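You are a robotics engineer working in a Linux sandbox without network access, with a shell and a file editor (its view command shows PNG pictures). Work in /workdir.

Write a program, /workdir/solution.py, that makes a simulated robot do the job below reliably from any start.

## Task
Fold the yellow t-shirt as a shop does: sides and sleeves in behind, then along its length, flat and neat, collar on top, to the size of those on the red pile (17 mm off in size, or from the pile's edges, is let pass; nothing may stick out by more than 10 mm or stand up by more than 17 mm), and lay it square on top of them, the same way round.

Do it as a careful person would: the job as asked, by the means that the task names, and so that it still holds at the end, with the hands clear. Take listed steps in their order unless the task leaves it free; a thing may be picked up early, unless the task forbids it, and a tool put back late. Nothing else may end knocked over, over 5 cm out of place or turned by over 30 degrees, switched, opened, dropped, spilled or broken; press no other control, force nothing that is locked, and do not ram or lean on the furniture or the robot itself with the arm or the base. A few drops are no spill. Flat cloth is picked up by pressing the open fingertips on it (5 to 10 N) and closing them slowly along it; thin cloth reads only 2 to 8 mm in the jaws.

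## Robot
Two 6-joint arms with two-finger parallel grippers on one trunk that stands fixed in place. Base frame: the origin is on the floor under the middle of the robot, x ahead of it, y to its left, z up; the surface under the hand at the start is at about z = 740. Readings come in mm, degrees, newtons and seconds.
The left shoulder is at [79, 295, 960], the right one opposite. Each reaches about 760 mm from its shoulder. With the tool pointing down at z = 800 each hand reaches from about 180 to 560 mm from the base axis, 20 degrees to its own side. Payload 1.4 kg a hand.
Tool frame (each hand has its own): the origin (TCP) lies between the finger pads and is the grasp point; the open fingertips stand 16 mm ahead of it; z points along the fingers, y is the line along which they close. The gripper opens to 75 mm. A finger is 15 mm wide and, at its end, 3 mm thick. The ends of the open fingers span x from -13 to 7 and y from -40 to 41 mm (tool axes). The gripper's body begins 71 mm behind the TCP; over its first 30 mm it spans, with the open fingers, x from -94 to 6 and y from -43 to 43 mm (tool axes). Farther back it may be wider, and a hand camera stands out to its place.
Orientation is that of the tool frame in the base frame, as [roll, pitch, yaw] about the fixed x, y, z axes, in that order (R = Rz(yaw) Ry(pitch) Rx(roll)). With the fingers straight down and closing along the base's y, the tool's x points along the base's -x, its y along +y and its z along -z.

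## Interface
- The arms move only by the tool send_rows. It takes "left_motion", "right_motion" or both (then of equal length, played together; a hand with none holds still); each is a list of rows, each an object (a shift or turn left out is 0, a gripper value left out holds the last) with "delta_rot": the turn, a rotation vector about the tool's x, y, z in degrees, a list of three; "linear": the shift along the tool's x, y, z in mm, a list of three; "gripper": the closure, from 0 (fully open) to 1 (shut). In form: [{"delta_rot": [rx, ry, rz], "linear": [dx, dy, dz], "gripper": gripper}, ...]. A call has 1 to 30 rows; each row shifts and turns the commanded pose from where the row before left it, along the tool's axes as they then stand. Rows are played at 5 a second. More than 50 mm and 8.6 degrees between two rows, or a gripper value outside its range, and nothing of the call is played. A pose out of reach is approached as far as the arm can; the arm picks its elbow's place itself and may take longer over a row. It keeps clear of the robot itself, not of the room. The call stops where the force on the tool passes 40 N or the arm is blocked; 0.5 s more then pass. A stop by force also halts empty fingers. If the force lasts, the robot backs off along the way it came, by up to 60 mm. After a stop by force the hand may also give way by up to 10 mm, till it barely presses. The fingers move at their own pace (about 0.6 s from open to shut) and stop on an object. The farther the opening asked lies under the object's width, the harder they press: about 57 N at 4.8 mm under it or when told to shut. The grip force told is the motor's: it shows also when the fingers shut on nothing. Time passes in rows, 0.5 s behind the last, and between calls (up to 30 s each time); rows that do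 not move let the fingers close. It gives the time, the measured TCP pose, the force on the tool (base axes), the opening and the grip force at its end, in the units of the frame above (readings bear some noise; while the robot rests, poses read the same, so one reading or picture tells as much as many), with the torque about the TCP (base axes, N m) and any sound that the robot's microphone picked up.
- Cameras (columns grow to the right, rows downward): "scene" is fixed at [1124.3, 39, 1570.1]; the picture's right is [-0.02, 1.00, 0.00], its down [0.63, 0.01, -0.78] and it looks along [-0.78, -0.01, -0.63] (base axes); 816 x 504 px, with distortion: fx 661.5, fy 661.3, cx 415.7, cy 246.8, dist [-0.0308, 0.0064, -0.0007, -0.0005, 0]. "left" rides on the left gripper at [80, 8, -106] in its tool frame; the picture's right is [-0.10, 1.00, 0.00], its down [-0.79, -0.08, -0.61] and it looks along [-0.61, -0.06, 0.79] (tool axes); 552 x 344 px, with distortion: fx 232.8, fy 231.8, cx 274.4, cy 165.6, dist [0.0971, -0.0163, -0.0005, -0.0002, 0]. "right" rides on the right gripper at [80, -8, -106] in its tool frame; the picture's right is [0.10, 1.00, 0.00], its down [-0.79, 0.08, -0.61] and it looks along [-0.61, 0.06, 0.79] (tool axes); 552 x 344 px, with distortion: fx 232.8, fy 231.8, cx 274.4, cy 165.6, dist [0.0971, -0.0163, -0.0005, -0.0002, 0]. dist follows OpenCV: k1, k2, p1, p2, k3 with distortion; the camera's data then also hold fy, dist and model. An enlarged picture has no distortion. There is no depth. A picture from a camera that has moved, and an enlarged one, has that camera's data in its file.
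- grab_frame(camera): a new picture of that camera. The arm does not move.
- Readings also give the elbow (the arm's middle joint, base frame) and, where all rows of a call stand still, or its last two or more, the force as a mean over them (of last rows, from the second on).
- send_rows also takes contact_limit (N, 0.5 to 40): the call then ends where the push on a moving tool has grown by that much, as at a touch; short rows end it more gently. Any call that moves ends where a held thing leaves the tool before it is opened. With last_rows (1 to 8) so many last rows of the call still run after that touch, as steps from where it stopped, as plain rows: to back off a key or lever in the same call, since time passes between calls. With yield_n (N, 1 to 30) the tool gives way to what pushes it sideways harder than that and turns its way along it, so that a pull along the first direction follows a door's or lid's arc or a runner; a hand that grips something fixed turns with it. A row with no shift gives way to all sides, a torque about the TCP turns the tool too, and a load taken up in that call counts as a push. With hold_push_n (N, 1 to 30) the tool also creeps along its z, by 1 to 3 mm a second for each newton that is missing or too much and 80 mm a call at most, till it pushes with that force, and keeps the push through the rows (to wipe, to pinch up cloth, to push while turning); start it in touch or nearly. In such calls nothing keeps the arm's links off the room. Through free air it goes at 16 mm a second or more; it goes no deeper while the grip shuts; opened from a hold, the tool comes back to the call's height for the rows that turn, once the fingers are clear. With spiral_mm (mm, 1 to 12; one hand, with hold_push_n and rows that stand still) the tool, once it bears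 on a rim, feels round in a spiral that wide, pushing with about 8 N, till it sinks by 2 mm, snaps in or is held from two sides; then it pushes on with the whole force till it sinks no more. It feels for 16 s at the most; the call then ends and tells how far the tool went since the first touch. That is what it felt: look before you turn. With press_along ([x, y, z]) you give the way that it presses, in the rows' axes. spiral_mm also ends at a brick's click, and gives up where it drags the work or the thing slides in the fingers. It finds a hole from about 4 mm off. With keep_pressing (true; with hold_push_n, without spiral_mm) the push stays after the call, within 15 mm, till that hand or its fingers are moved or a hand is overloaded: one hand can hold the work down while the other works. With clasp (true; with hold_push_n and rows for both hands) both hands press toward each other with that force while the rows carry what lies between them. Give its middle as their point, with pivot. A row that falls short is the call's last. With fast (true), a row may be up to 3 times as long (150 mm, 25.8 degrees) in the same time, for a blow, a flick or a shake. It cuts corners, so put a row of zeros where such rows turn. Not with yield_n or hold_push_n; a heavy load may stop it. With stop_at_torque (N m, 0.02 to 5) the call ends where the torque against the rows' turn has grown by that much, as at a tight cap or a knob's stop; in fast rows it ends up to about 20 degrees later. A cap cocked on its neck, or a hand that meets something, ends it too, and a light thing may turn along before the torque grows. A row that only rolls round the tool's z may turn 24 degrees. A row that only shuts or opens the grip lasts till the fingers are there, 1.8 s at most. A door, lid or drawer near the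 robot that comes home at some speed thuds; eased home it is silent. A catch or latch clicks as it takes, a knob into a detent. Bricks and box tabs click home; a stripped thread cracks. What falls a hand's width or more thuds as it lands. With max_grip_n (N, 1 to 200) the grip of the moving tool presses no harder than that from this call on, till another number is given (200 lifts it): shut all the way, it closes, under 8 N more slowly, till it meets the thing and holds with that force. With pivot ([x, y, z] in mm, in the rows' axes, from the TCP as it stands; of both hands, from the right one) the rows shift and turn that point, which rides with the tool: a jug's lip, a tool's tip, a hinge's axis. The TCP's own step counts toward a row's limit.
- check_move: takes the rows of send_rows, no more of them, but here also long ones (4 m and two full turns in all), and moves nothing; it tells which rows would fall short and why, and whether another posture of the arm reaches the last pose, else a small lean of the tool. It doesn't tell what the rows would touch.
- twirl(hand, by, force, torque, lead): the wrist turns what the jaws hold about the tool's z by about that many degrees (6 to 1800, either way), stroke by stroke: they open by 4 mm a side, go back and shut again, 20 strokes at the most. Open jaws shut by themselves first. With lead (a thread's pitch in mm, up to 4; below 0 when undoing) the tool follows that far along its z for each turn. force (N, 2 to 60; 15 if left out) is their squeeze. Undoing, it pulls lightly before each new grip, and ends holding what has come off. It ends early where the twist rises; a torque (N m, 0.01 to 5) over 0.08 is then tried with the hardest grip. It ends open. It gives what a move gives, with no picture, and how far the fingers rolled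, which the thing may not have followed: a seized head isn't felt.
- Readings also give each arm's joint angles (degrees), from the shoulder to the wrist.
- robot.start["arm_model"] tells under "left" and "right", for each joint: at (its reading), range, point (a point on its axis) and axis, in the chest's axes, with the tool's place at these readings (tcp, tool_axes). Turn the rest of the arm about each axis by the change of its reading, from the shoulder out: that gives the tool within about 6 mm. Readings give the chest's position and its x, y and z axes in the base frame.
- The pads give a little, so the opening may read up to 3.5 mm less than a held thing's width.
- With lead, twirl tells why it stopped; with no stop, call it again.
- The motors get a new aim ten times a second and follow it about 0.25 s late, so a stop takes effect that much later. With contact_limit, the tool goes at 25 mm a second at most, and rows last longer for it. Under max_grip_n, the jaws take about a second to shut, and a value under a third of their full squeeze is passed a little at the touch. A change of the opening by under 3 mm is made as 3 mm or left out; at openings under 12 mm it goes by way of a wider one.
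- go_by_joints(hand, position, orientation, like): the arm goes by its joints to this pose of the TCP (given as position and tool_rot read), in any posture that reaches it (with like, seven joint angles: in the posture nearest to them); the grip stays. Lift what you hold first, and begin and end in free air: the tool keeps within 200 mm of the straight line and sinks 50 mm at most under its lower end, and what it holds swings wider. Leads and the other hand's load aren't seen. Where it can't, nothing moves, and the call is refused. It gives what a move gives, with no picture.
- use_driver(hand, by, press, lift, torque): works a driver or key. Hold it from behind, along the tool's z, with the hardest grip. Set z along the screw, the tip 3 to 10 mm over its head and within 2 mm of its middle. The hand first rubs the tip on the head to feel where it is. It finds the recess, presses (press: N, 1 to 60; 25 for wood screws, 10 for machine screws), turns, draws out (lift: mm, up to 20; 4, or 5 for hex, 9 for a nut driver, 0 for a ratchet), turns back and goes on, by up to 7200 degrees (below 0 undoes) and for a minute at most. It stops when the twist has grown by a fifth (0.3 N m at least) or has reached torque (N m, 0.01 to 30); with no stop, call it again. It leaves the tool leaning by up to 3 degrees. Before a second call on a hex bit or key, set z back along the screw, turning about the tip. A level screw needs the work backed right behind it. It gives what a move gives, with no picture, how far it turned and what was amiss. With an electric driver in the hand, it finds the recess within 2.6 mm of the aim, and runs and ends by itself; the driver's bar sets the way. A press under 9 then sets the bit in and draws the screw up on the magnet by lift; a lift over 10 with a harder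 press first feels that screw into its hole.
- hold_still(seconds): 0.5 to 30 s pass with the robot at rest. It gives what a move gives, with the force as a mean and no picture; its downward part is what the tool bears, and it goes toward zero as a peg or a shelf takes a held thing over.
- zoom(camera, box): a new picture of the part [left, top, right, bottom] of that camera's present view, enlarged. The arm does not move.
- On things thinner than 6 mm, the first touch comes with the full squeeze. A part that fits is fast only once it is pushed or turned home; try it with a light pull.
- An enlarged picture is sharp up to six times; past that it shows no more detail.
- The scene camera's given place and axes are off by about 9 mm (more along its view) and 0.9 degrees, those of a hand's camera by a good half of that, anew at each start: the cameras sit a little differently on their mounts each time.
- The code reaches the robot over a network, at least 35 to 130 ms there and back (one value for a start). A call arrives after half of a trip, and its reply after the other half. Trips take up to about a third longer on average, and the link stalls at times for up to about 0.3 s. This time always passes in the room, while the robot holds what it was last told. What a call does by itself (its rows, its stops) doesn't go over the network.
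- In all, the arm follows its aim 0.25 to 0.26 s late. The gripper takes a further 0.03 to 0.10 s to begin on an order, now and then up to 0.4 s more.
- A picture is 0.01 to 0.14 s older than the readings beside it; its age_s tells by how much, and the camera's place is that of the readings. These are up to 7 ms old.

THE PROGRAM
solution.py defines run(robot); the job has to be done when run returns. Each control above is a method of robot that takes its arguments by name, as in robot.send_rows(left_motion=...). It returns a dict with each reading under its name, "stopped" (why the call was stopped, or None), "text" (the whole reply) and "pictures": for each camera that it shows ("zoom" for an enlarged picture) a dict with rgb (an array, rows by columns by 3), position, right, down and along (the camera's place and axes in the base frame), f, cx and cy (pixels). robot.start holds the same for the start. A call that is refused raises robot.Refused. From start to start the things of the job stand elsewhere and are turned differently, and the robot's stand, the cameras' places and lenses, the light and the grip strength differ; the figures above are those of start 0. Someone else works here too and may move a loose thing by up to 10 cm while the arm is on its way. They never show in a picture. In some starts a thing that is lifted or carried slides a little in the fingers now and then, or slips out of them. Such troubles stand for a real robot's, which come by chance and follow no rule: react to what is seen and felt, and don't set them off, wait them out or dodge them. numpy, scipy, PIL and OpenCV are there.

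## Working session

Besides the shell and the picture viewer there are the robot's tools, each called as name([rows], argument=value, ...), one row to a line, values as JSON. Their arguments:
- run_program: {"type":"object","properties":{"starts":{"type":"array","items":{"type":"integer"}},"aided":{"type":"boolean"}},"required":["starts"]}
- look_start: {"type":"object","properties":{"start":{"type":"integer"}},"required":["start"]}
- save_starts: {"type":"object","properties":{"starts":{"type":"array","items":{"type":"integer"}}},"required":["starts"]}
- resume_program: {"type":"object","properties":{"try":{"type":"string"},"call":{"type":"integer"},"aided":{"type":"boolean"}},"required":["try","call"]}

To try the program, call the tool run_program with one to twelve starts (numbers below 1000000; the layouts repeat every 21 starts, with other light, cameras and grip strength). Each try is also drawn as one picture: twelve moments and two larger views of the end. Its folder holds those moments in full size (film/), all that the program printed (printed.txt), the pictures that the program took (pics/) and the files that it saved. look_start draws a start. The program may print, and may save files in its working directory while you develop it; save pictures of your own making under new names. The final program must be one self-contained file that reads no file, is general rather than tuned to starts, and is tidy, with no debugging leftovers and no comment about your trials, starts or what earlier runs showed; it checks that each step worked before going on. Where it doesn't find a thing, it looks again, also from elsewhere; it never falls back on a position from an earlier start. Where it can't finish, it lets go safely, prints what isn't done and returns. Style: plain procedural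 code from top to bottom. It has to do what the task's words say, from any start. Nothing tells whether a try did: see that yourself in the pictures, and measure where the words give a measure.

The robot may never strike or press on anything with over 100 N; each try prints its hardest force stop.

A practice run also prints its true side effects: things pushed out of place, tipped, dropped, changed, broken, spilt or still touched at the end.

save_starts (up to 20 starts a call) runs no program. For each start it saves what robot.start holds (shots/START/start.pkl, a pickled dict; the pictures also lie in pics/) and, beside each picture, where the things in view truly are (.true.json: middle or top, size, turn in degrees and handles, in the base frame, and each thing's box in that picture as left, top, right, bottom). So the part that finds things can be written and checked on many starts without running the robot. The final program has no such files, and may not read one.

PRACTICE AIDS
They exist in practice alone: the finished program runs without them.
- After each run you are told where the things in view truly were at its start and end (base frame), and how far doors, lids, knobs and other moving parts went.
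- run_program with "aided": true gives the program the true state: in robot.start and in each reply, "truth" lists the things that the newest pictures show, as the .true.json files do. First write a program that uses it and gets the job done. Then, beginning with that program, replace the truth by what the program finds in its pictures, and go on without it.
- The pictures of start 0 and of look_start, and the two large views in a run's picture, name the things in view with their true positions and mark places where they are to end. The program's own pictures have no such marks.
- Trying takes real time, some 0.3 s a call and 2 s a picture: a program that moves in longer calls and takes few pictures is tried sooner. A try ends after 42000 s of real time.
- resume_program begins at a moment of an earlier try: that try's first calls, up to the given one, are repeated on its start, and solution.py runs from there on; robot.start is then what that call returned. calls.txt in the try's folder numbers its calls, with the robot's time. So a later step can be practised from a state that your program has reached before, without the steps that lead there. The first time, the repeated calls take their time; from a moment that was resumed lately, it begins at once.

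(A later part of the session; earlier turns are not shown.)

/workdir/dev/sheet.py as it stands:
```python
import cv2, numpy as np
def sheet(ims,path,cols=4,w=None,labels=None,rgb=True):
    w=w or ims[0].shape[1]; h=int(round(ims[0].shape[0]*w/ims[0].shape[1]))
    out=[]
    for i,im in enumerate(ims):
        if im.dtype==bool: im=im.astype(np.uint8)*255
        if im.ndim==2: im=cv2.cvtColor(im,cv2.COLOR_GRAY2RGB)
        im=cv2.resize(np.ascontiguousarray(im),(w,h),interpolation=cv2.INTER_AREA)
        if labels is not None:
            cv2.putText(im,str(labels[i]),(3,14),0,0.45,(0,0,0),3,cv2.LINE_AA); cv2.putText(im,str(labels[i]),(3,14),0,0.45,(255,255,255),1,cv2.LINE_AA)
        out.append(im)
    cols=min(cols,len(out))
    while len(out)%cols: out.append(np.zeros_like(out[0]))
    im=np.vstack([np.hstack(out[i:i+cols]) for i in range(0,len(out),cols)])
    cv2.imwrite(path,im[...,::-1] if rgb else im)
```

```bash
cd /workdir/dev; cat show.py peeks.py dbg.py
```

```text
"""show.py run [starts] : top-down pictures of all kept looks"""
from dbg import *
import glob,os
def draw(name,bot,views,k,size=760,res=2.0,centre=None):
    o=k['outline']; c=(o.max(0)+o.min(0))/2 if centre is None else centre
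    im=top_view(bot,[v for v in views if v.camera!='scene'] ,c,size,res).copy()
    for t in k.get('truth') or []:
        if 'yellow' in t['name'] and 'own_corners' in t:
            for p,col in zip(t['own_corners']+[t['neck']],[(0,0,255),(0,200,255),(255,0,0),(255,0,255),(255,255,255)]):
                cv2.circle(im,tuple(top_px(np.array(p),c,size,res).tolist()),3,col,1,cv2.LINE_AA)
    for line in k.get('lines',[]): cv2.polylines(im,[top_px(np.array(line),c,size,res)],False,(0,0,0),1,cv2.LINE_AA)
    for p in k.get('marks',[]): cv2.drawMarker(im,tuple(top_px(np.array(p),c,size,res).tolist()),(0,0,0),cv2.MARKER_CROSS,7)
    return im
if __name__=='__main__':
    ims=[];lab=[]; opt=dict(a.split('=') for a in sys.argv[2:] if '=' in a); S=[a for a in sys.argv[2:] if '=' not in a]
    runs=[r for a in sys.argv[1].split(',') for r in ([f'{a}_start{s}' for s in S] or sorted((os.path.basename(p) for p in glob.glob(f'/workdir/runs/{a}_*')),key=lambda r:int(r.split('start')[1].split('_')[0])))]
    for r in runs:
        for name,bot,views,k in eval('looks(r)[%s]'%opt.get('k',':')):
            ims.append(draw(name,bot,views,k,int(opt.get('size',700)),float(opt.get('res',2.2)))); lab.append(f"{r.split('start')[1]} #{k['n']} {name}")
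    sheet(ims,'/workdir/view/a.png',int(opt.get('cols',6)),labels=lab)
"""peeks.py cols width run... : all peek pictures"""
from dbg import *
ims=[];lab=[]
for spec in sys.argv[3:]:
    r,*pick=spec.split(':',1); L=load('/workdir/runs/'+(r if 'start' in r else r.replace('_','_start',1))); got=[]
    for e,f in zip(L,L[1:]):
        if f[1]=='note:peek' and 'zoom' in e[3].get('pictures',{}): got.append((dec(e[3]['pictures']['zoom'])['rgb'],f"{r} {f[2]['tag']}"))
    if pick: got=[g for g in got if any(p in g[1] for p in pick[0].split(','))]
    ims+=[g[0] for g in got]; lab+=[g[1] for g in got]
sheet(ims,'/workdir/view/b.png',int(sys.argv[1]),int(sys.argv[2]),labels=lab)
"""Development helpers: top-down pictures and replay of logged runs."""
import sys; sys.path.insert(0,'/workdir/dev')
from lib import *
from rec import *
from sheet import sheet
np.set_printoptions(precision=1,suppress=True,linewidth=220)
def top_grid(centre,size,res):
    g=np.mgrid[size/2:-size/2:-res,size/2:-size/2:-res]
    return np.moveaxis(g,0,-1)+centre
def top_px(p,centre,size,res): return np.round(((size/2-(np.asarray(p)[...,:2]-centre))/res)[...,::-1]).astype(np.int32)
def top_view(bot,views,centre,size=800,res=1.5,z=None):
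    P=at_height(top_grid(centre,size,res),z or bot.table_z+4).astype('f4'); acc=0; W=1e-12
    for v in views:
        C,A=camera_pose(bot,v); d=P-C
        ok=np.ones(v.rgb.shape[:2],'u1')
        if v.camera in HANDS and 'dist' in v.lens: ok[gripper_mask(v.camera)]=0
        ok=np.pad(ok[1:-1,1:-1],1); known=cv2.morphologyEx(v.masks.max(2),cv2.MORPH_CLOSE,disk(4))>0
        w=np.minimum(cv2.distanceTransform(ok*known,cv2.DIST_L2,3)/10,1)**3+1e-6*ok
        w=seen_at(bot,v,w.astype('f4'),P)*(-d[...,2]/length(d))**16
        im=v.rgb.astype('f4')*np.exp([bot.casts[v.camera][0],0,bot.casts[v.camera][1]]).astype('f4')
        g=v.masks[...,0]>0
        if g.sum()>500: im*=160/np.median(im[...,1][g])
        acc=acc+seen_at(bot,v,im,P)*w[...,None]; W=W+w
    return np.clip(acc/W[...,None],0,255).astype('u1')
def things(robot,name): return [t for t in robot.truth if name in t['name']]
class Replay:
    """Answers calls from a log, in order."""
    Refused=RuntimeError
    def __init__(s,run):
        s.L=[e for e in load('/workdir/runs/'+run) if not e[1].startswith('note')]; s.i=0; s.start=s._get()
    def _get(s):
        d=dict(s.L[s.i][3]); s.i+=1; d['pictures']={c:dec(p) for c,p in d['pictures'].items()}
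        if d.get('truth'): s.truth=d['truth']
        return d
    def note(s,*a,**k): pass
    def __getattr__(s,name):
        def call(**k):
            assert s.L[s.i][1]==name,(s.i,s.L[s.i][1],name)
            return s._get()
        return call
def slim(bot):
    return {k:v for k,v in vars(bot).items() if k in('errors','arms','scene_errors','table','table_z','pile','mounts','casts','fingertips')}|{'lenses':{h:{k:v for k,v in l.items() if k!='rgb'} for h,l in bot.lenses.items()}}
def pack(views): return [{k:(cv2.imencode('.png',x,[cv2.IMWRITE_PNG_COMPRESSION,1])[1] if k=='rgb' else x) for k,x in vars(v).items() if k!='masks'} for v in views]
def unpack(k):
    bot=SimpleNamespace(**k['bot']); views=[]
    for d in k['views']:
        v=SimpleNamespace(**d); v.rgb=cv2.imdecode(v.rgb,1); v.masks=colour_masks(v.rgb,bot.casts[v.camera]); views.append(v)
    return bot,views
def notes(run,name): return [(e[0],e[2]) for e in load('/workdir/runs/'+run) if e[1]=='note:'+name]
def start_no():
    import os; return int(os.getcwd().split('start')[-1].split('_')[0])
def keep(robot,bot,name,shirt,**k):
    robot.note('look',what=name,bot=slim(bot),views=[{a:b for a,b in vars(v).items() if a not in('masks','rgb')} for v in shirt.views],outline=shirt.outline,truth=robot.truth,**k)
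    y=things(robot,'yellow')
    print('LOOK',name,'area',len(shirt.points)*4,y[0] if y else None,flush=True)
def looks(run):
    """(name,bot,views,note) for each kept look; pictures are matched by camera place."""
    L=load('/workdir/runs/'+run); pics={}; out=[]
    for n,name,k,d in L:
        for c,p in d.get('pictures',{}).items(): pics[c,tuple(np.array(p['position'],float))]=p
        if name=='note:look':
            bot=SimpleNamespace(**k['bot']); views=[]
            for x in k['views']:
                v=SimpleNamespace(**x); v.rgb=dec(pics.get((v.camera,tuple(v.told[0]))))['rgb']; v.masks=colour_masks(v.rgb,bot.casts[v.camera]); views.append(v)
            out.append((k['what'],bot,views,dict(k,n=n)))
    return out
def resumed(robot,run,what):
    """The bot as it was kept in an earlier run, with a known aim."""
    k=[e[2] for e in load('/workdir/runs/'+run) if e[1]=='note:look' and (e[2]['what']==what or e[0]==what)][-1]
    bot=SimpleNamespace(**k['bot'],robot=robot,reply=robot.start,views=[None]*50,aim_lost=set(HANDS),lookouts={h:lookouts(h) for h in HANDS})
    if 'left_position' not in bot.reply: bot.reply=robot.hold_still(seconds=0.5)
    bot.aim={h:read_joints(bot.reply,h) for h in HANDS}; regain_aim(bot)
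    return bot,k
def variant():
    import os
    for i in range(100):
        try: os.mkdir(f'/tmp/variant/{i}'); return i
        except FileExistsError: pass
def guarded(f):
    def run(robot):
        import traceback
        try: f(Rec(robot))
        except Exception: traceback.print_exc(file=sys.stdout)
        print('cpu',time.process_time(),time.strftime('%H:%M:%S')); print(' '*3000)
    return run
def close_up(bot,hand,tag=''):
    bot.robot.grab_frame(camera=hand)
def peek(bot,point,half=110,camera='scene',tag=''):
    """A zoomed picture round a point."""
    v=SimpleNamespace(camera=camera,nudge=np.zeros(3))
    if camera=='scene':
        if not hasattr(bot,'scene_pic'): bot.scene_pic=bot.robot.grab_frame(camera='scene')['pictures']['scene']
        v.told=told_pose(bot.scene_pic); lens=bot.scene_pic; W,H=816,504
    else:
        v.q=read_joints(bot.reply,camera); v.torques=weight_torques(AS_TOLD[camera],v.q); lens=bot.lenses[camera]; W,H=552,344
    C,A=camera_pose(bot,v); p=np.r_[point[:2],point[2] if len(point)>2 else bot.table_z+15]
    c=pixels_of(lens,(p-C)@A); r=lens['f']*half/length(p-C)*np.array([1,H/W]); c=np.clip(c,r,[W,H]-r)
    try: bot.robot.zoom(camera=camera,box=np.clip(np.r_[c-r,c+r],0,[W,H,W,H]).astype(int).tolist()); bot.robot.note('peek',tag=tag)
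    except Exception as e: print('peek',e)
def look(bot,name,near,height=3,**k):
    s=find_shirt(bot,near,height); keep(bot.robot,bot,name,s,**k); return s
```

```bash
cd /workdir/dev; ./py show.py 016 2 4 5 cols=9 size=700 res=3.2; python3 -c "
from PIL import Image; print(Image.open('/workdir/view/a.png').size)"
```

```text
(1971, 1314)
```

View /workdir/view/a.png

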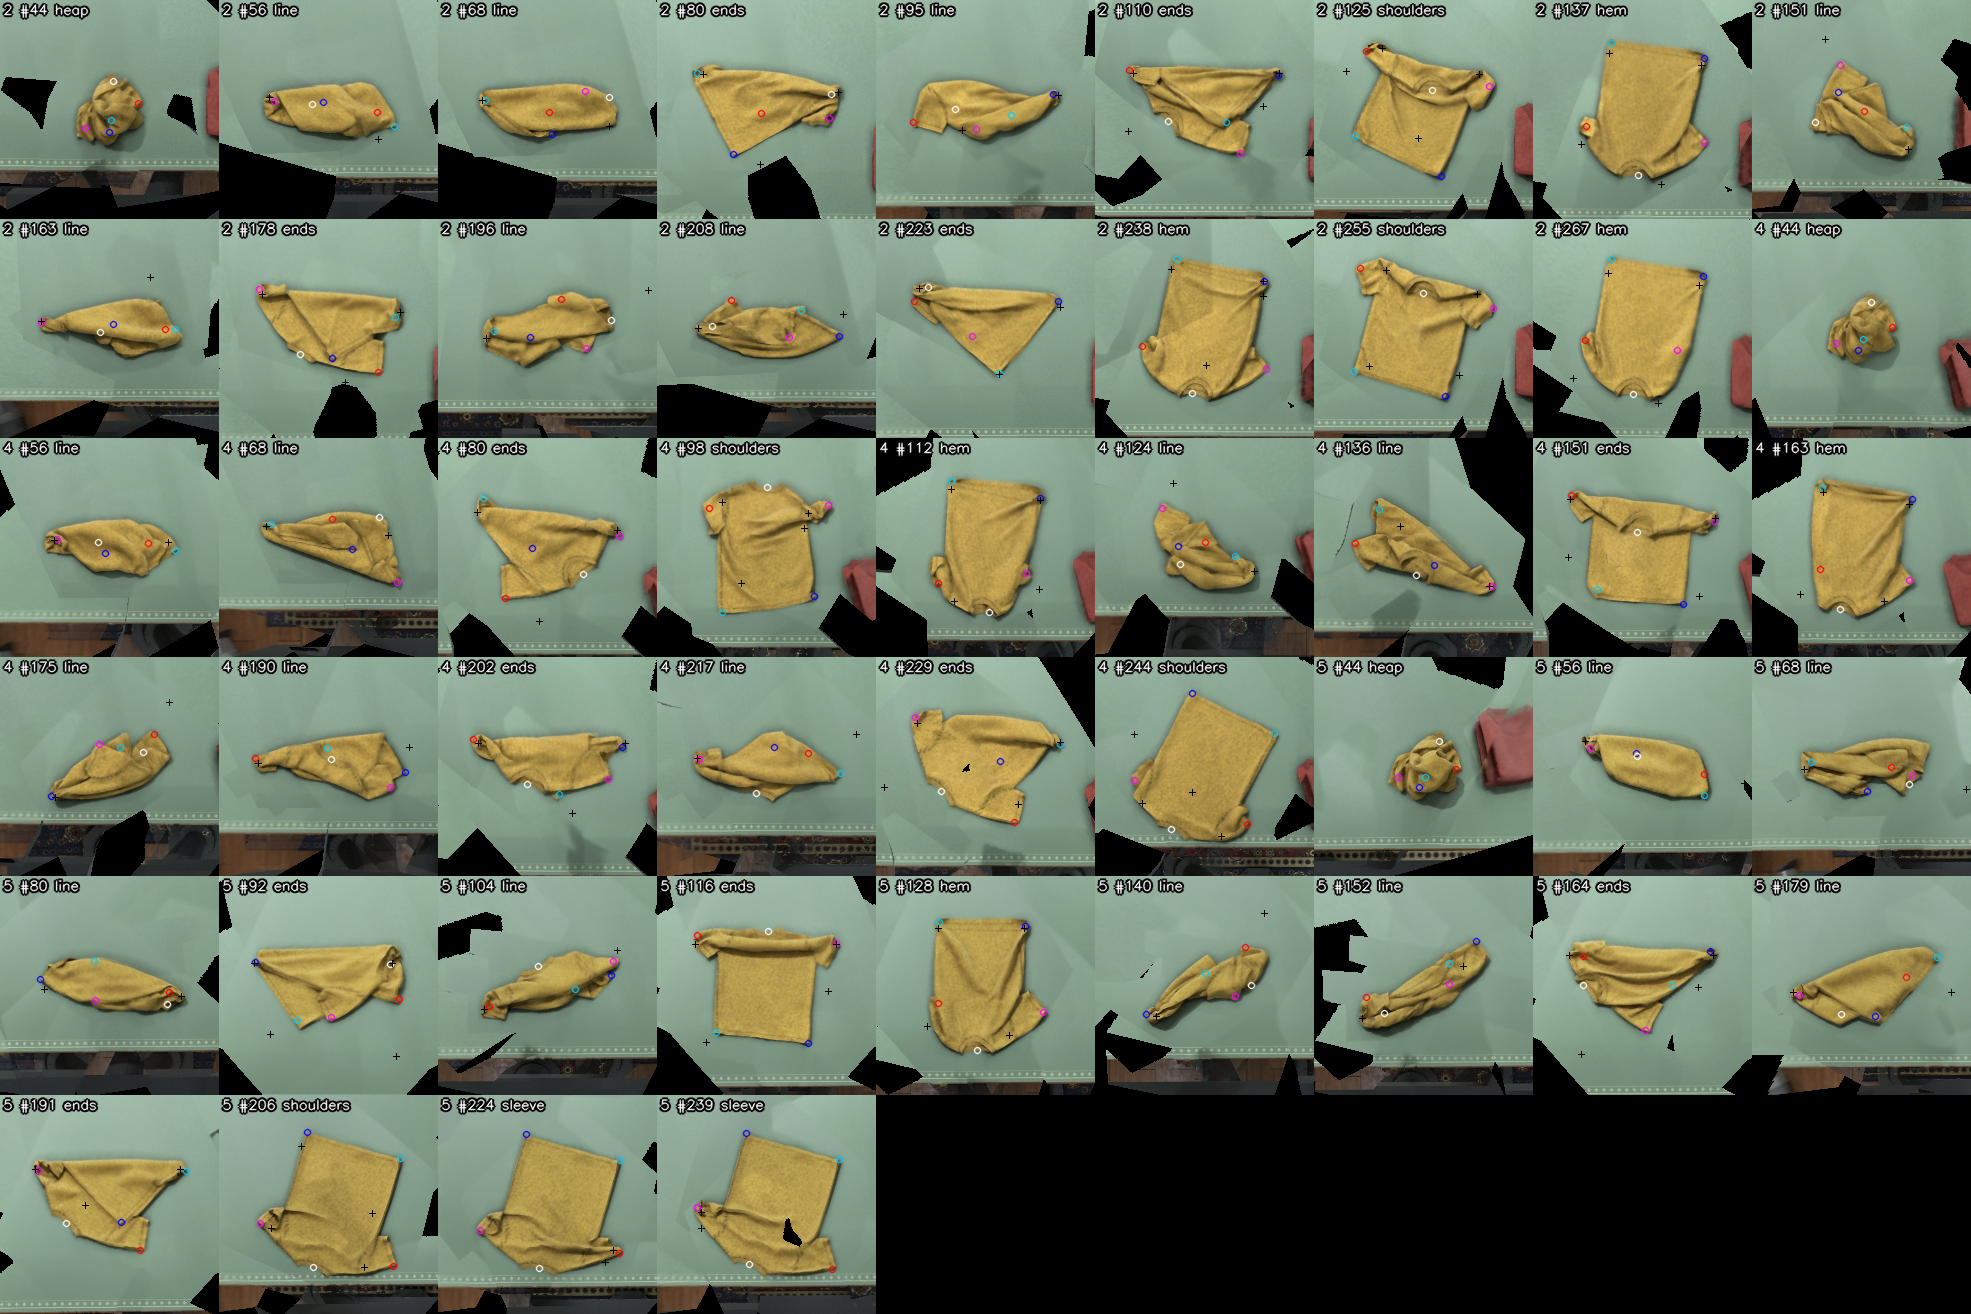

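```bash
cd /workdir/dev; ./py show.py 016 6 7 8 cols=9 size=700 res=3.2; cp ../view/a.png ../view/a1.png; ./py show.py 016 9 10 12 cols=9 size=700 res=3.2; cp ../view/a.png ../view/a2.png;  ./py show.py 016 0 16 20 cols=9 size=700 res=3.2
```

```text
(no output)
```

View /workdir/view/a1.png

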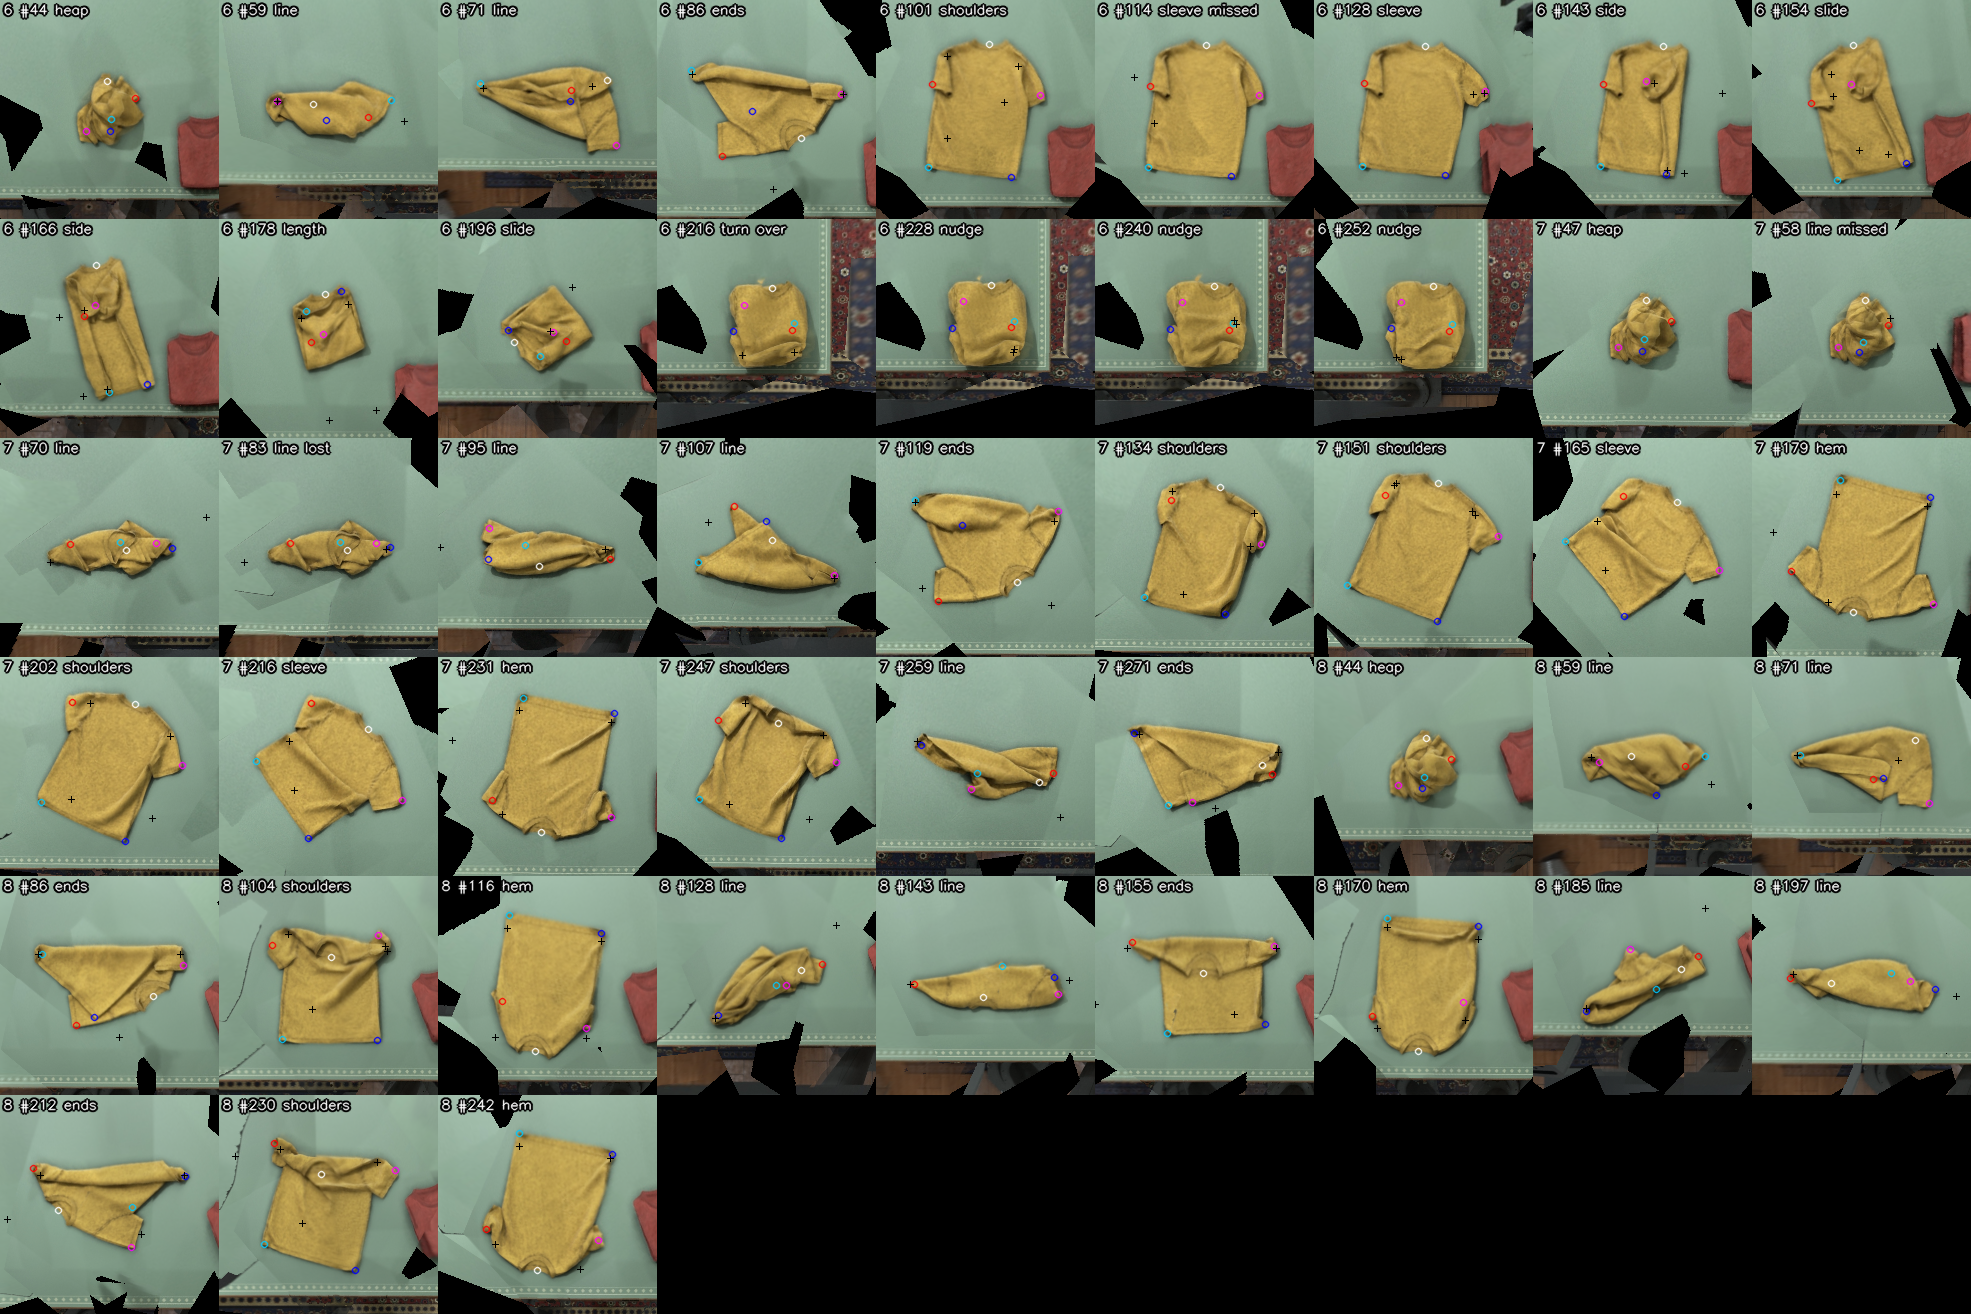

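View /workdir/view/a2.png

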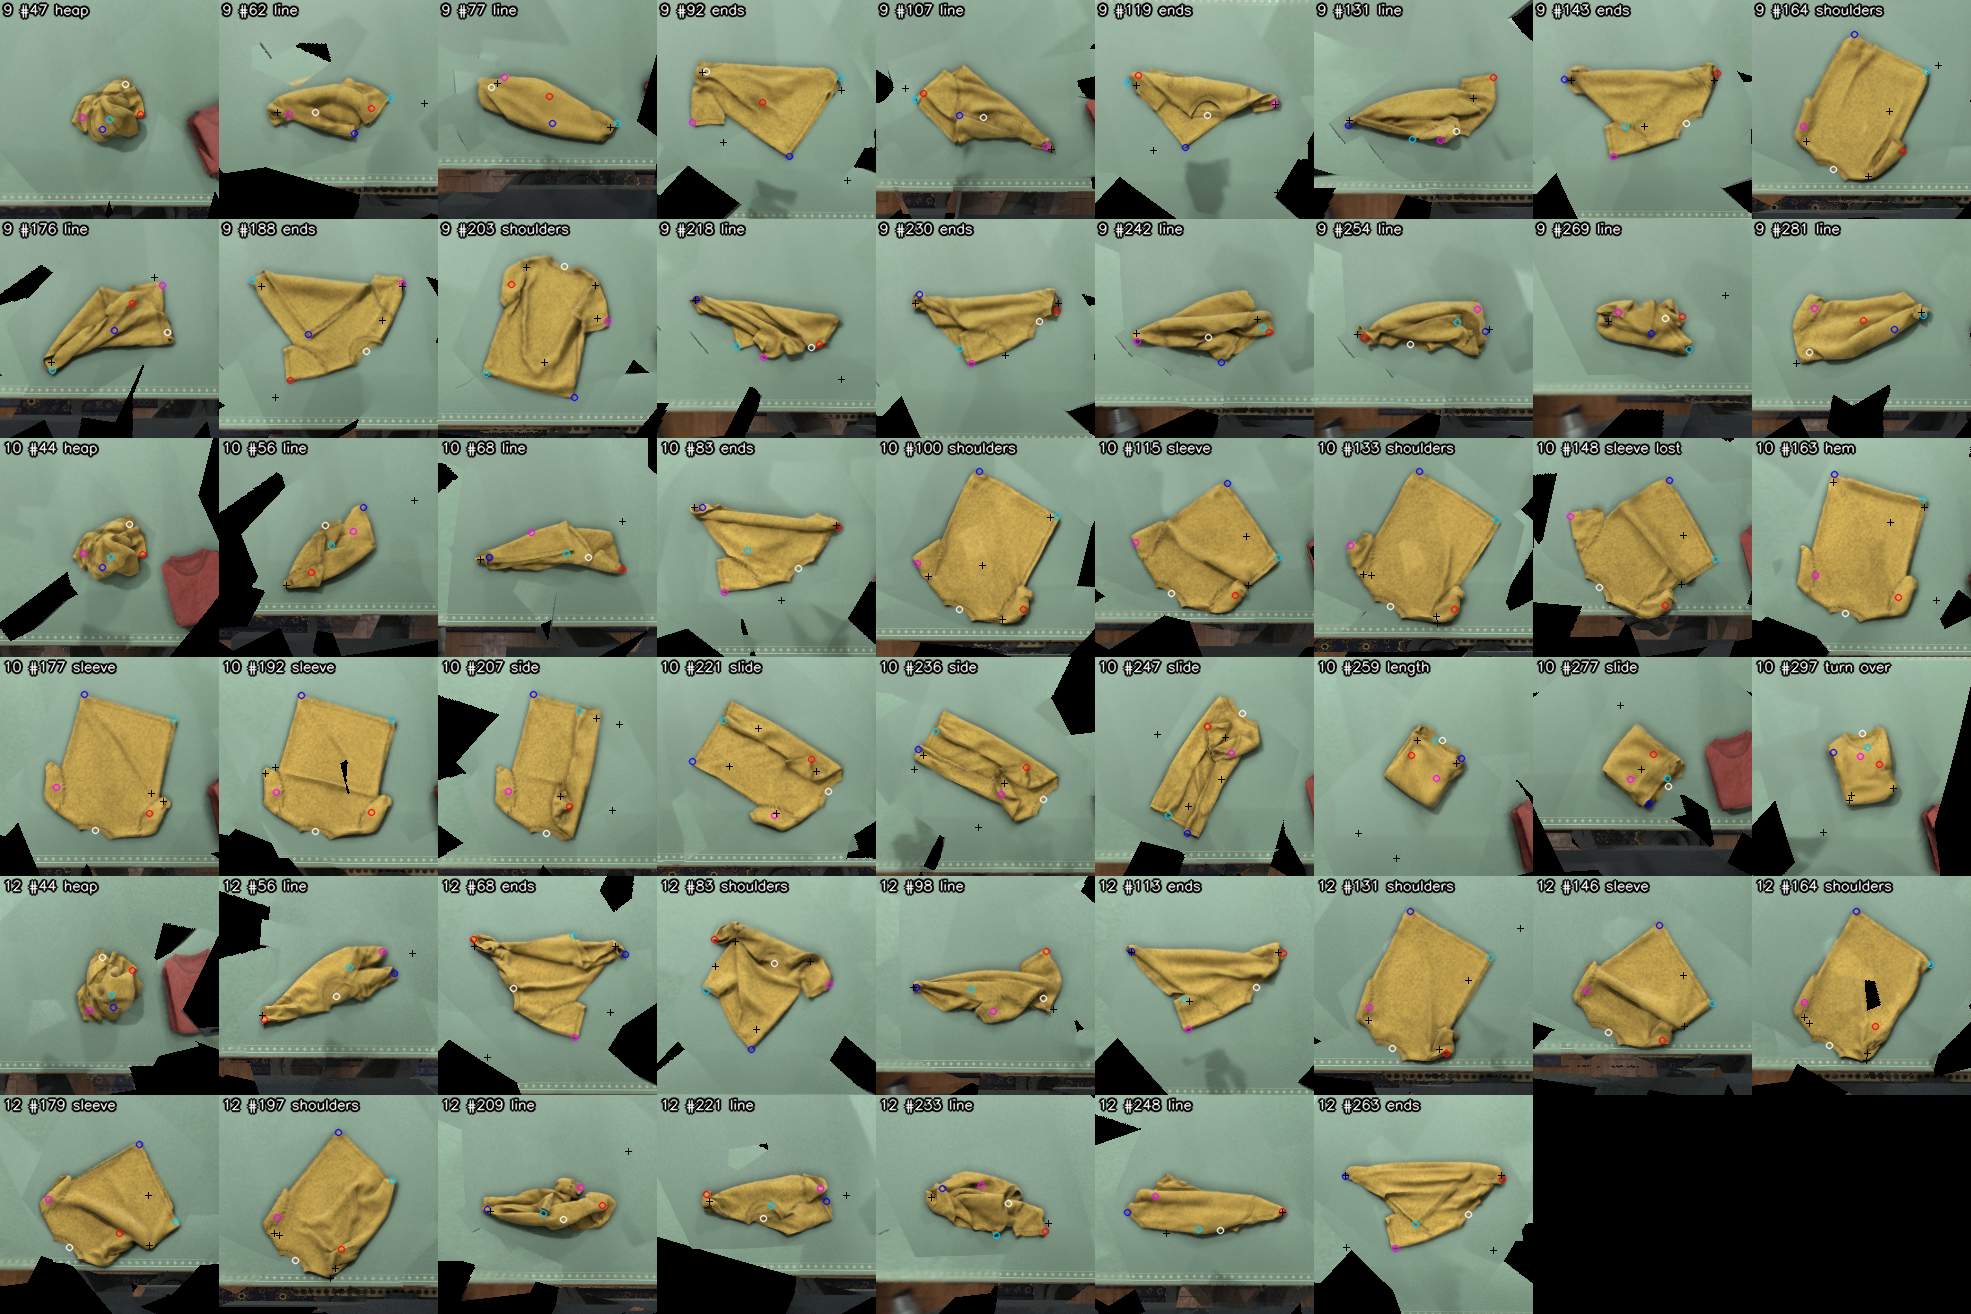

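View /workdir/view/a.png

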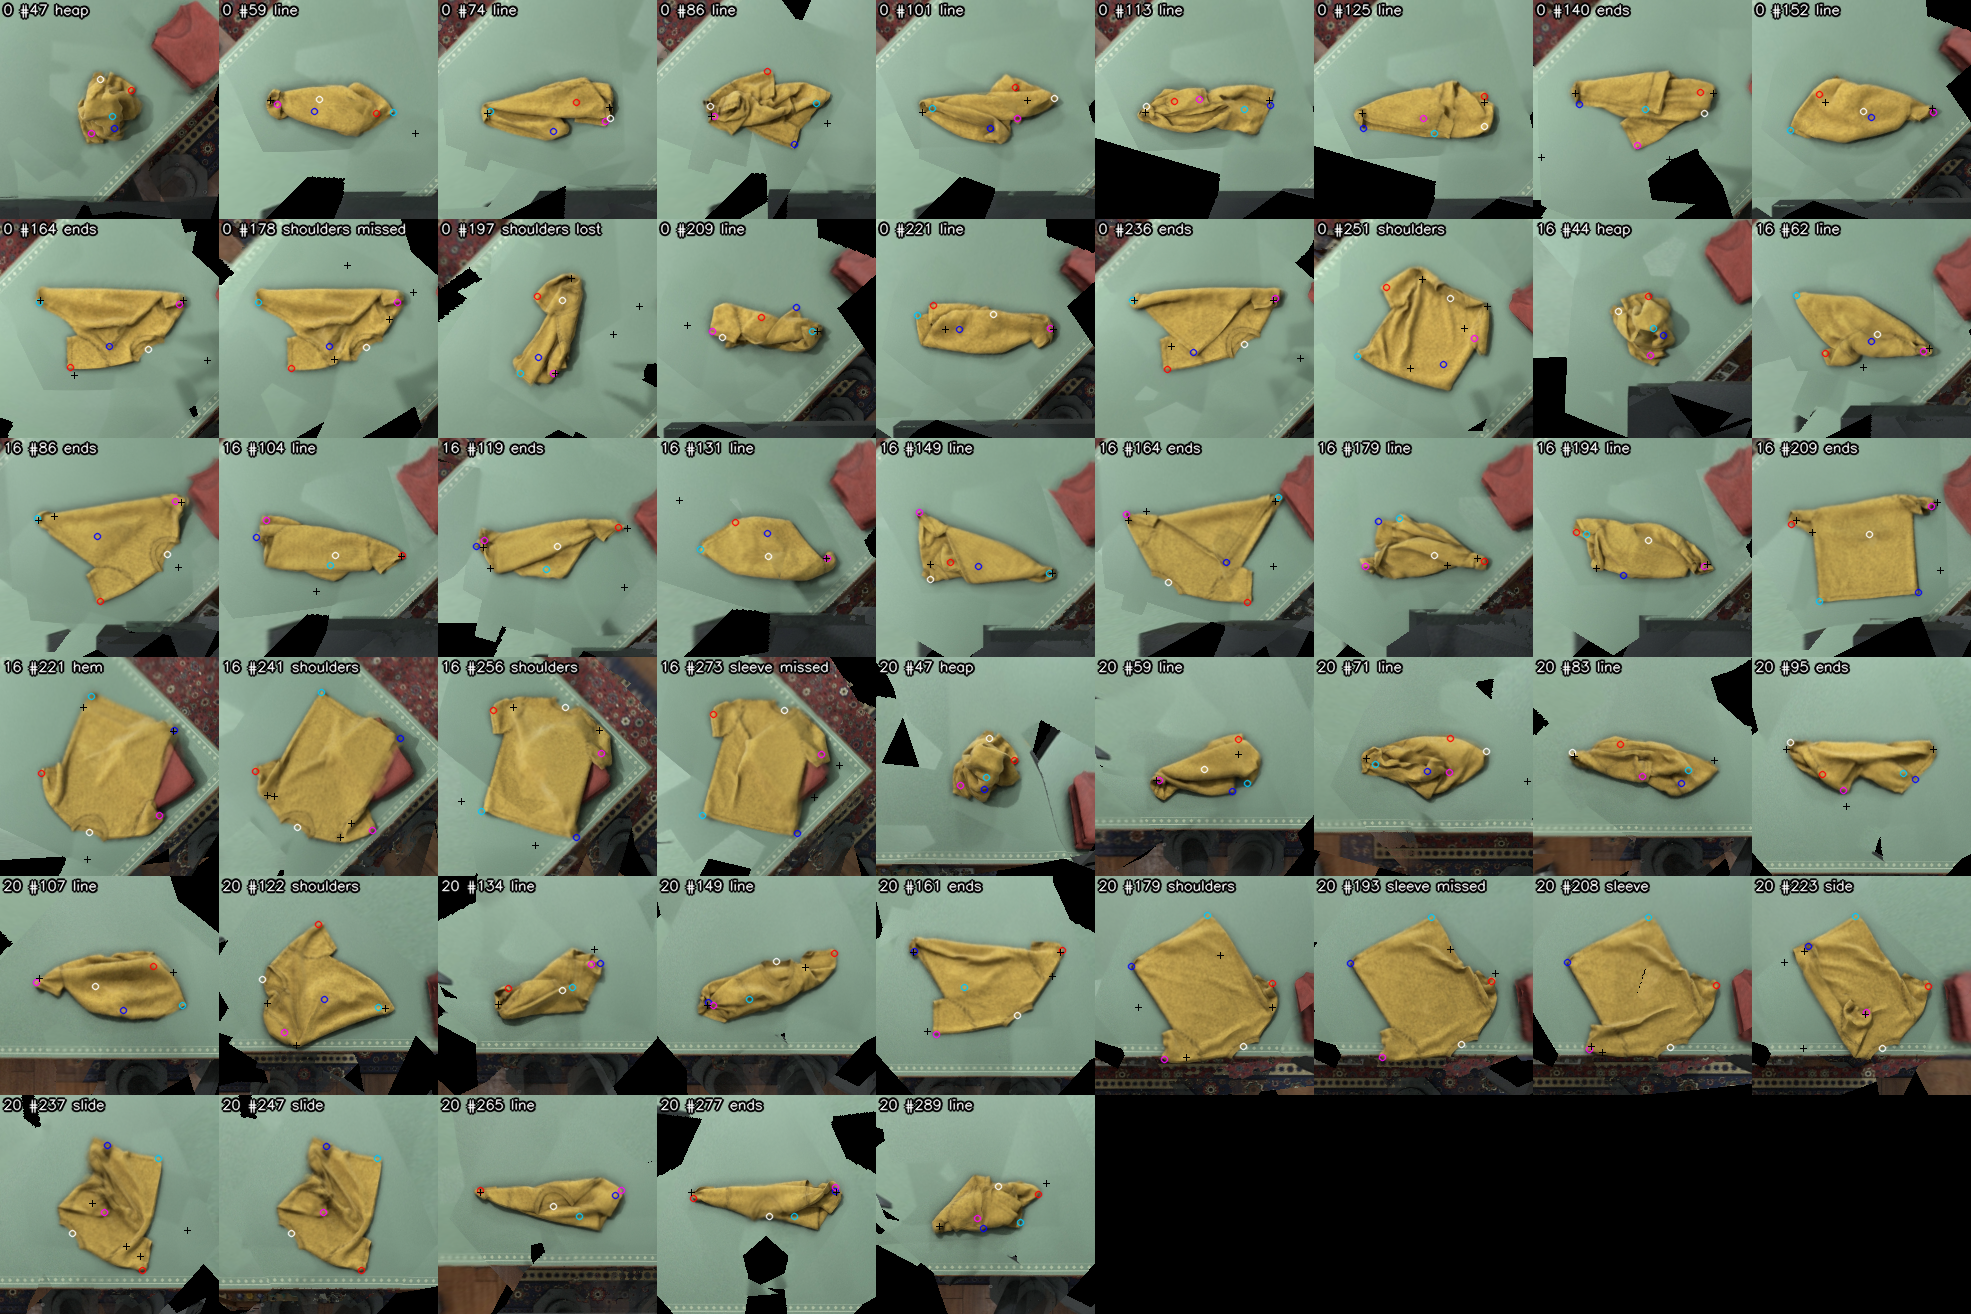

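```bash
cd /workdir/dev; ./py show.py 016 6 cols=5 size=520 res=1.3 k=4:14;  grep -v '^  #' ../runs/016_start6/printed.txt | cut -c1-200 | sed -n '18,200p' | grep -v '^left\|^right\|^time\|^flat\|^LOOK'; ./py peeks.py 4 480 016_6:side,length,slide,turn,nudge
```

```text
   got left [-7.3 -6.6 -2.1] w3.8 right [-1.1  2.8 -2.3] w3.8 
   laid left [ 0.7 -6.1  2.7] w3.4 right [0.2 6.2 4.3] w3.8 
top? [492.7  35.2 212.3] top 0.55 yoke 0.84 gap 6 cover 1.00 hem 0.50 ('neck', array([-10.9,   9.5]))
FACE up
MOVE shoulders strain 3.0 cost 6.4 [720.   40.  352.5] right [588.  -30.  744.3]->[705.2 -72.8 755.3] jaws [72.3 18.9] lean [35. 45.] left [472.  154.  742.7]->[734.8 152.8 755.3] jaws [ 32.3 -13.1] l
   got right [-6.   2.5 -4.5] w4.1 left [-0.7  3.3 -1.7] w2.3 
   laid right [-3.9  4.1  1.6] w2.5 left [-2.1 -6.5  2.8] w2.3 
FACE down
MOVE sleeve strain 0.4 cost 0.0  left [518.  192.  741.5]->[665.2 256.2 754.3] jaws [23.6 28.9] lean [10. 30.]
   missed left [-1.  -0.2 -1.2] w0.0 
r
FACE down
MOVE sleeve strain 0.8 cost 0.0  right [ 606.  -146.   743.6]->[ 611.5 -182.1  754.3] jaws [88.7 82.8] lean [28.  35.5]
   got right [-6.6  1.7 -4.1] w3.1 
   laid right [-6.4 -3.   2.6] w2.9 
FACE down
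try at [779.9  12.6 351.5] strain 1.1 rough 5.0
MOVE side strain 1.1 cost 0.0  right [ 610.  -180.   743.6]->[642.5  37.  764.3] jaws [71.5 68.9] lean [28. 45.] left [356.  -58.  741.5]->[363.9  -5.2 764.3] jaws [81.5 71.3] lean [10.  29.7]
   got right [-4.3  0.  -4. ] w3.6 left [-4.2  6.9 -0.9] w2.3 
   laid right [-4.1 -4.  -0.7] w3.4 left [-8.2 -2.1 -4.9] w2.2 
edge -1 at 74.61160516940667 98.83776413908701 rough 4.028890988939025
try at [776.1   4.9 351.1] strain 2.0 rough 35.1
make way [776.1   4.9 351.1] -> [746.2  65.4  15. ] share 1
MOVE slide strain 1.1 cost 0.0 [746.2  65.4 375. ] left [643.4 127.  748. ]->[575.4 123.1 746.9] jaws [51.1 75. ] lean [32.5 22.5] right [401.8  38.4 745.2]->[390.4 -55.8 745.2] jaws [ 81.1 105. ] lea
   slid left [-0.9 -0.9 -2.2] w75.1 right [-1.  -4.2 -3. ] w74.9 
edge -1 at 75.06490223497474 104.56805692499255 rough 3.090278906135808
try at [751.9  57.3 372.4] strain 1.6 rough 1.5
MOVE side strain 1.6 cost 0.0  left [570.  178.  742.7]->[593.5  97.7 764.3] jaws [106.3 109.8] lean [20. 30.] right [318.  102.  740.3]->[340.4  25.6 764.3] jaws [106.3 110. ] lean [ 0. 15.]
   got left [-2.6 -4.2  0.1] w4.1 right [ 1.2 -2.2 -0.6] w4.5 
   laid left [-5.5  2.9 -0.1] w3.8 right [0.3 3.  4.2] w4.3 
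FOLDED [535.3  22.7 375. ] [425.1 198.8] out 5.9 in -19.2 ('neck', array([203. , -17.8]))
try at [535.3  22.7 375. ] strain 1.6 rough 1.7
MOVE length strain 1.6 cost 0.0  left [328.   44.  742.7]->[655.1 131.6 770.3] jaws [15.  12.9] lean [20.  35.5] right [ 362.  -108.   742.7]->[701.6 -17.  770.3] jaws [-165.  -179.7] lean [20. 62.]
   got left [-0.5  3.6  0.4] w3.1 right [ 0.  -0.8 -0.5] w4.3 
   laid left [-6.   1.1  2.6] w2.9 right [ 0.3  3.  -0.4] w4.3 
FOLDED [627.8  46.1 374.1] [228.5 198.2] out 6.1 in -21.2 ('neck', array([105.4, -16.3]))
PILE [ 403.9 -260.8    2.4] [219.5 181.9] [([405.0, -262.0, 771.0], -87.0), ([405.0, -258.0, 750.0], -90.0)]
landing ('right', 'left') [ 403.9 -260.8    2.4] 782.2688563296463
try at [627.8  46.1 374.1] strain 258.6 rough 48.3
make way [627.8  46.1 374.1] -> [475.8 124.9 142.5] share 1
MOVE slide strain 0.8 cost 0.0 [475.8 124.9 502.5] left [621.2  47.1 748.3]->[479.1 119.1 745.2] jaws [ 44.1 172.5] lean [35.   7.5]
   slid left [ 1.3 -3.9  1.7] w74.9 
FOLDED [483.7 132.9 484.2] [222.6 203.1] out 5.2 in -19.0 ('neck', array([103.1, -24.7]))
PILE [ 403.7 -262.3    3.4] [219.1 180. ] [([405.0, -262.0, 771.0], -87.0)]
landing ('right', 'left') [ 403.7 -262.3    3.4] 782.2688563296463
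try at [483.7 132.9 484.2] strain 3.5 rough 1.1
MOVE turn over strain 3.5 cost 0.0 [ 318.6 -265.9  183.4] right [470.    8.  743.6]->[ 323.5 -349.   797.3] jaws [ 124.2 -175. ] lean [28. 15.] left [600.  112.  743.6]->[ 313.7 -182.8  797.3] jaws [ 
   got right [-4.6  0.5 -0.2] w7.0 left [-1.5 -0.6  1.1] w2.5 
   laid right [ 7.3 -4.1  4.3] w6.1 left [ 3.1 -5.3  6.1] w2.0 
FOLDED [ 406.7 -262.7    7.4] [243.8 227. ] out 11.4 in -26.8 ('neck', array([118.3, -30.8]))
ON PILE [ 3.1 -0.5] turn 4.0 size [243.8 227. ] off 11.3
nudge [-93.5 -78. ] [-10.   6.] left 2.5 strain 0.2
MOVE nudge strain 0.2 cost 0.0  right [ 324.  -352.   784.1]->[ 313.3 -347.3  796.3] jaws [37.2 34.5] lean [15.  0.]
   got right [ 8.3 -1.   4. ] w5.0 
   laid right [10.9 -1.5  3.7] w4.9 
FOLDED [ 402.5 -260.9    9.4] [257.7 221.6] out 11.0 in -29.2 ('neck', array([119.9, -38.3]))
ON PILE [-1.1  1.5] turn 6.0 size [257.7 221.6] off 15.7
nudge [ -0.6 -98.3] [-14.  -4.] left 7.8 strain 0.2
MOVE nudge strain 0.2 cost 0.0  right [ 418.  -358.   783.5]->[ 404.8 -364.2  796.3] jaws [99.1 94.5] lean [10.  0.]
   got right [-1.1 -0.7  2.6] w4.3 
   laid right [ 0.4 -0.4  1.3] w4.1 
FOLDED [ 403.  -264.1    9.4] [260.8 225. ] out 12.2 in -35.4 ('neck', array([118.7, -48. ]))
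ON PILE [-0.8 -1.8] turn 6.1 size [260.8 225. ] off 16.2
nudge [-95.4  91. ] [ 8. 16.] left 5.9 strain 0.5
MOVE nudge strain 0.5 cost 0.0  right [ 294.  -190.   782.3]->[ 299.3 -172.9  796.3] jaws [145.8 147.9] lean [0. 0.]
   got right [ 1.8 -2.2  4. ] w3.4 
   laid right [ 2.8 -7.1  2.1] w3.4 
FOLDED [ 398.4 -263.7    3.3] [252.1 221. ] out 19.1 in -29.0 ('neck', array([127.8, -35.8]))
ON PILE [-5.4 -1. ] turn -0.1 size [252.1 221. ] off 5.5
END cpu 56.650822984 min 99.6044073899587
                                                                                                                                                                                                        
```

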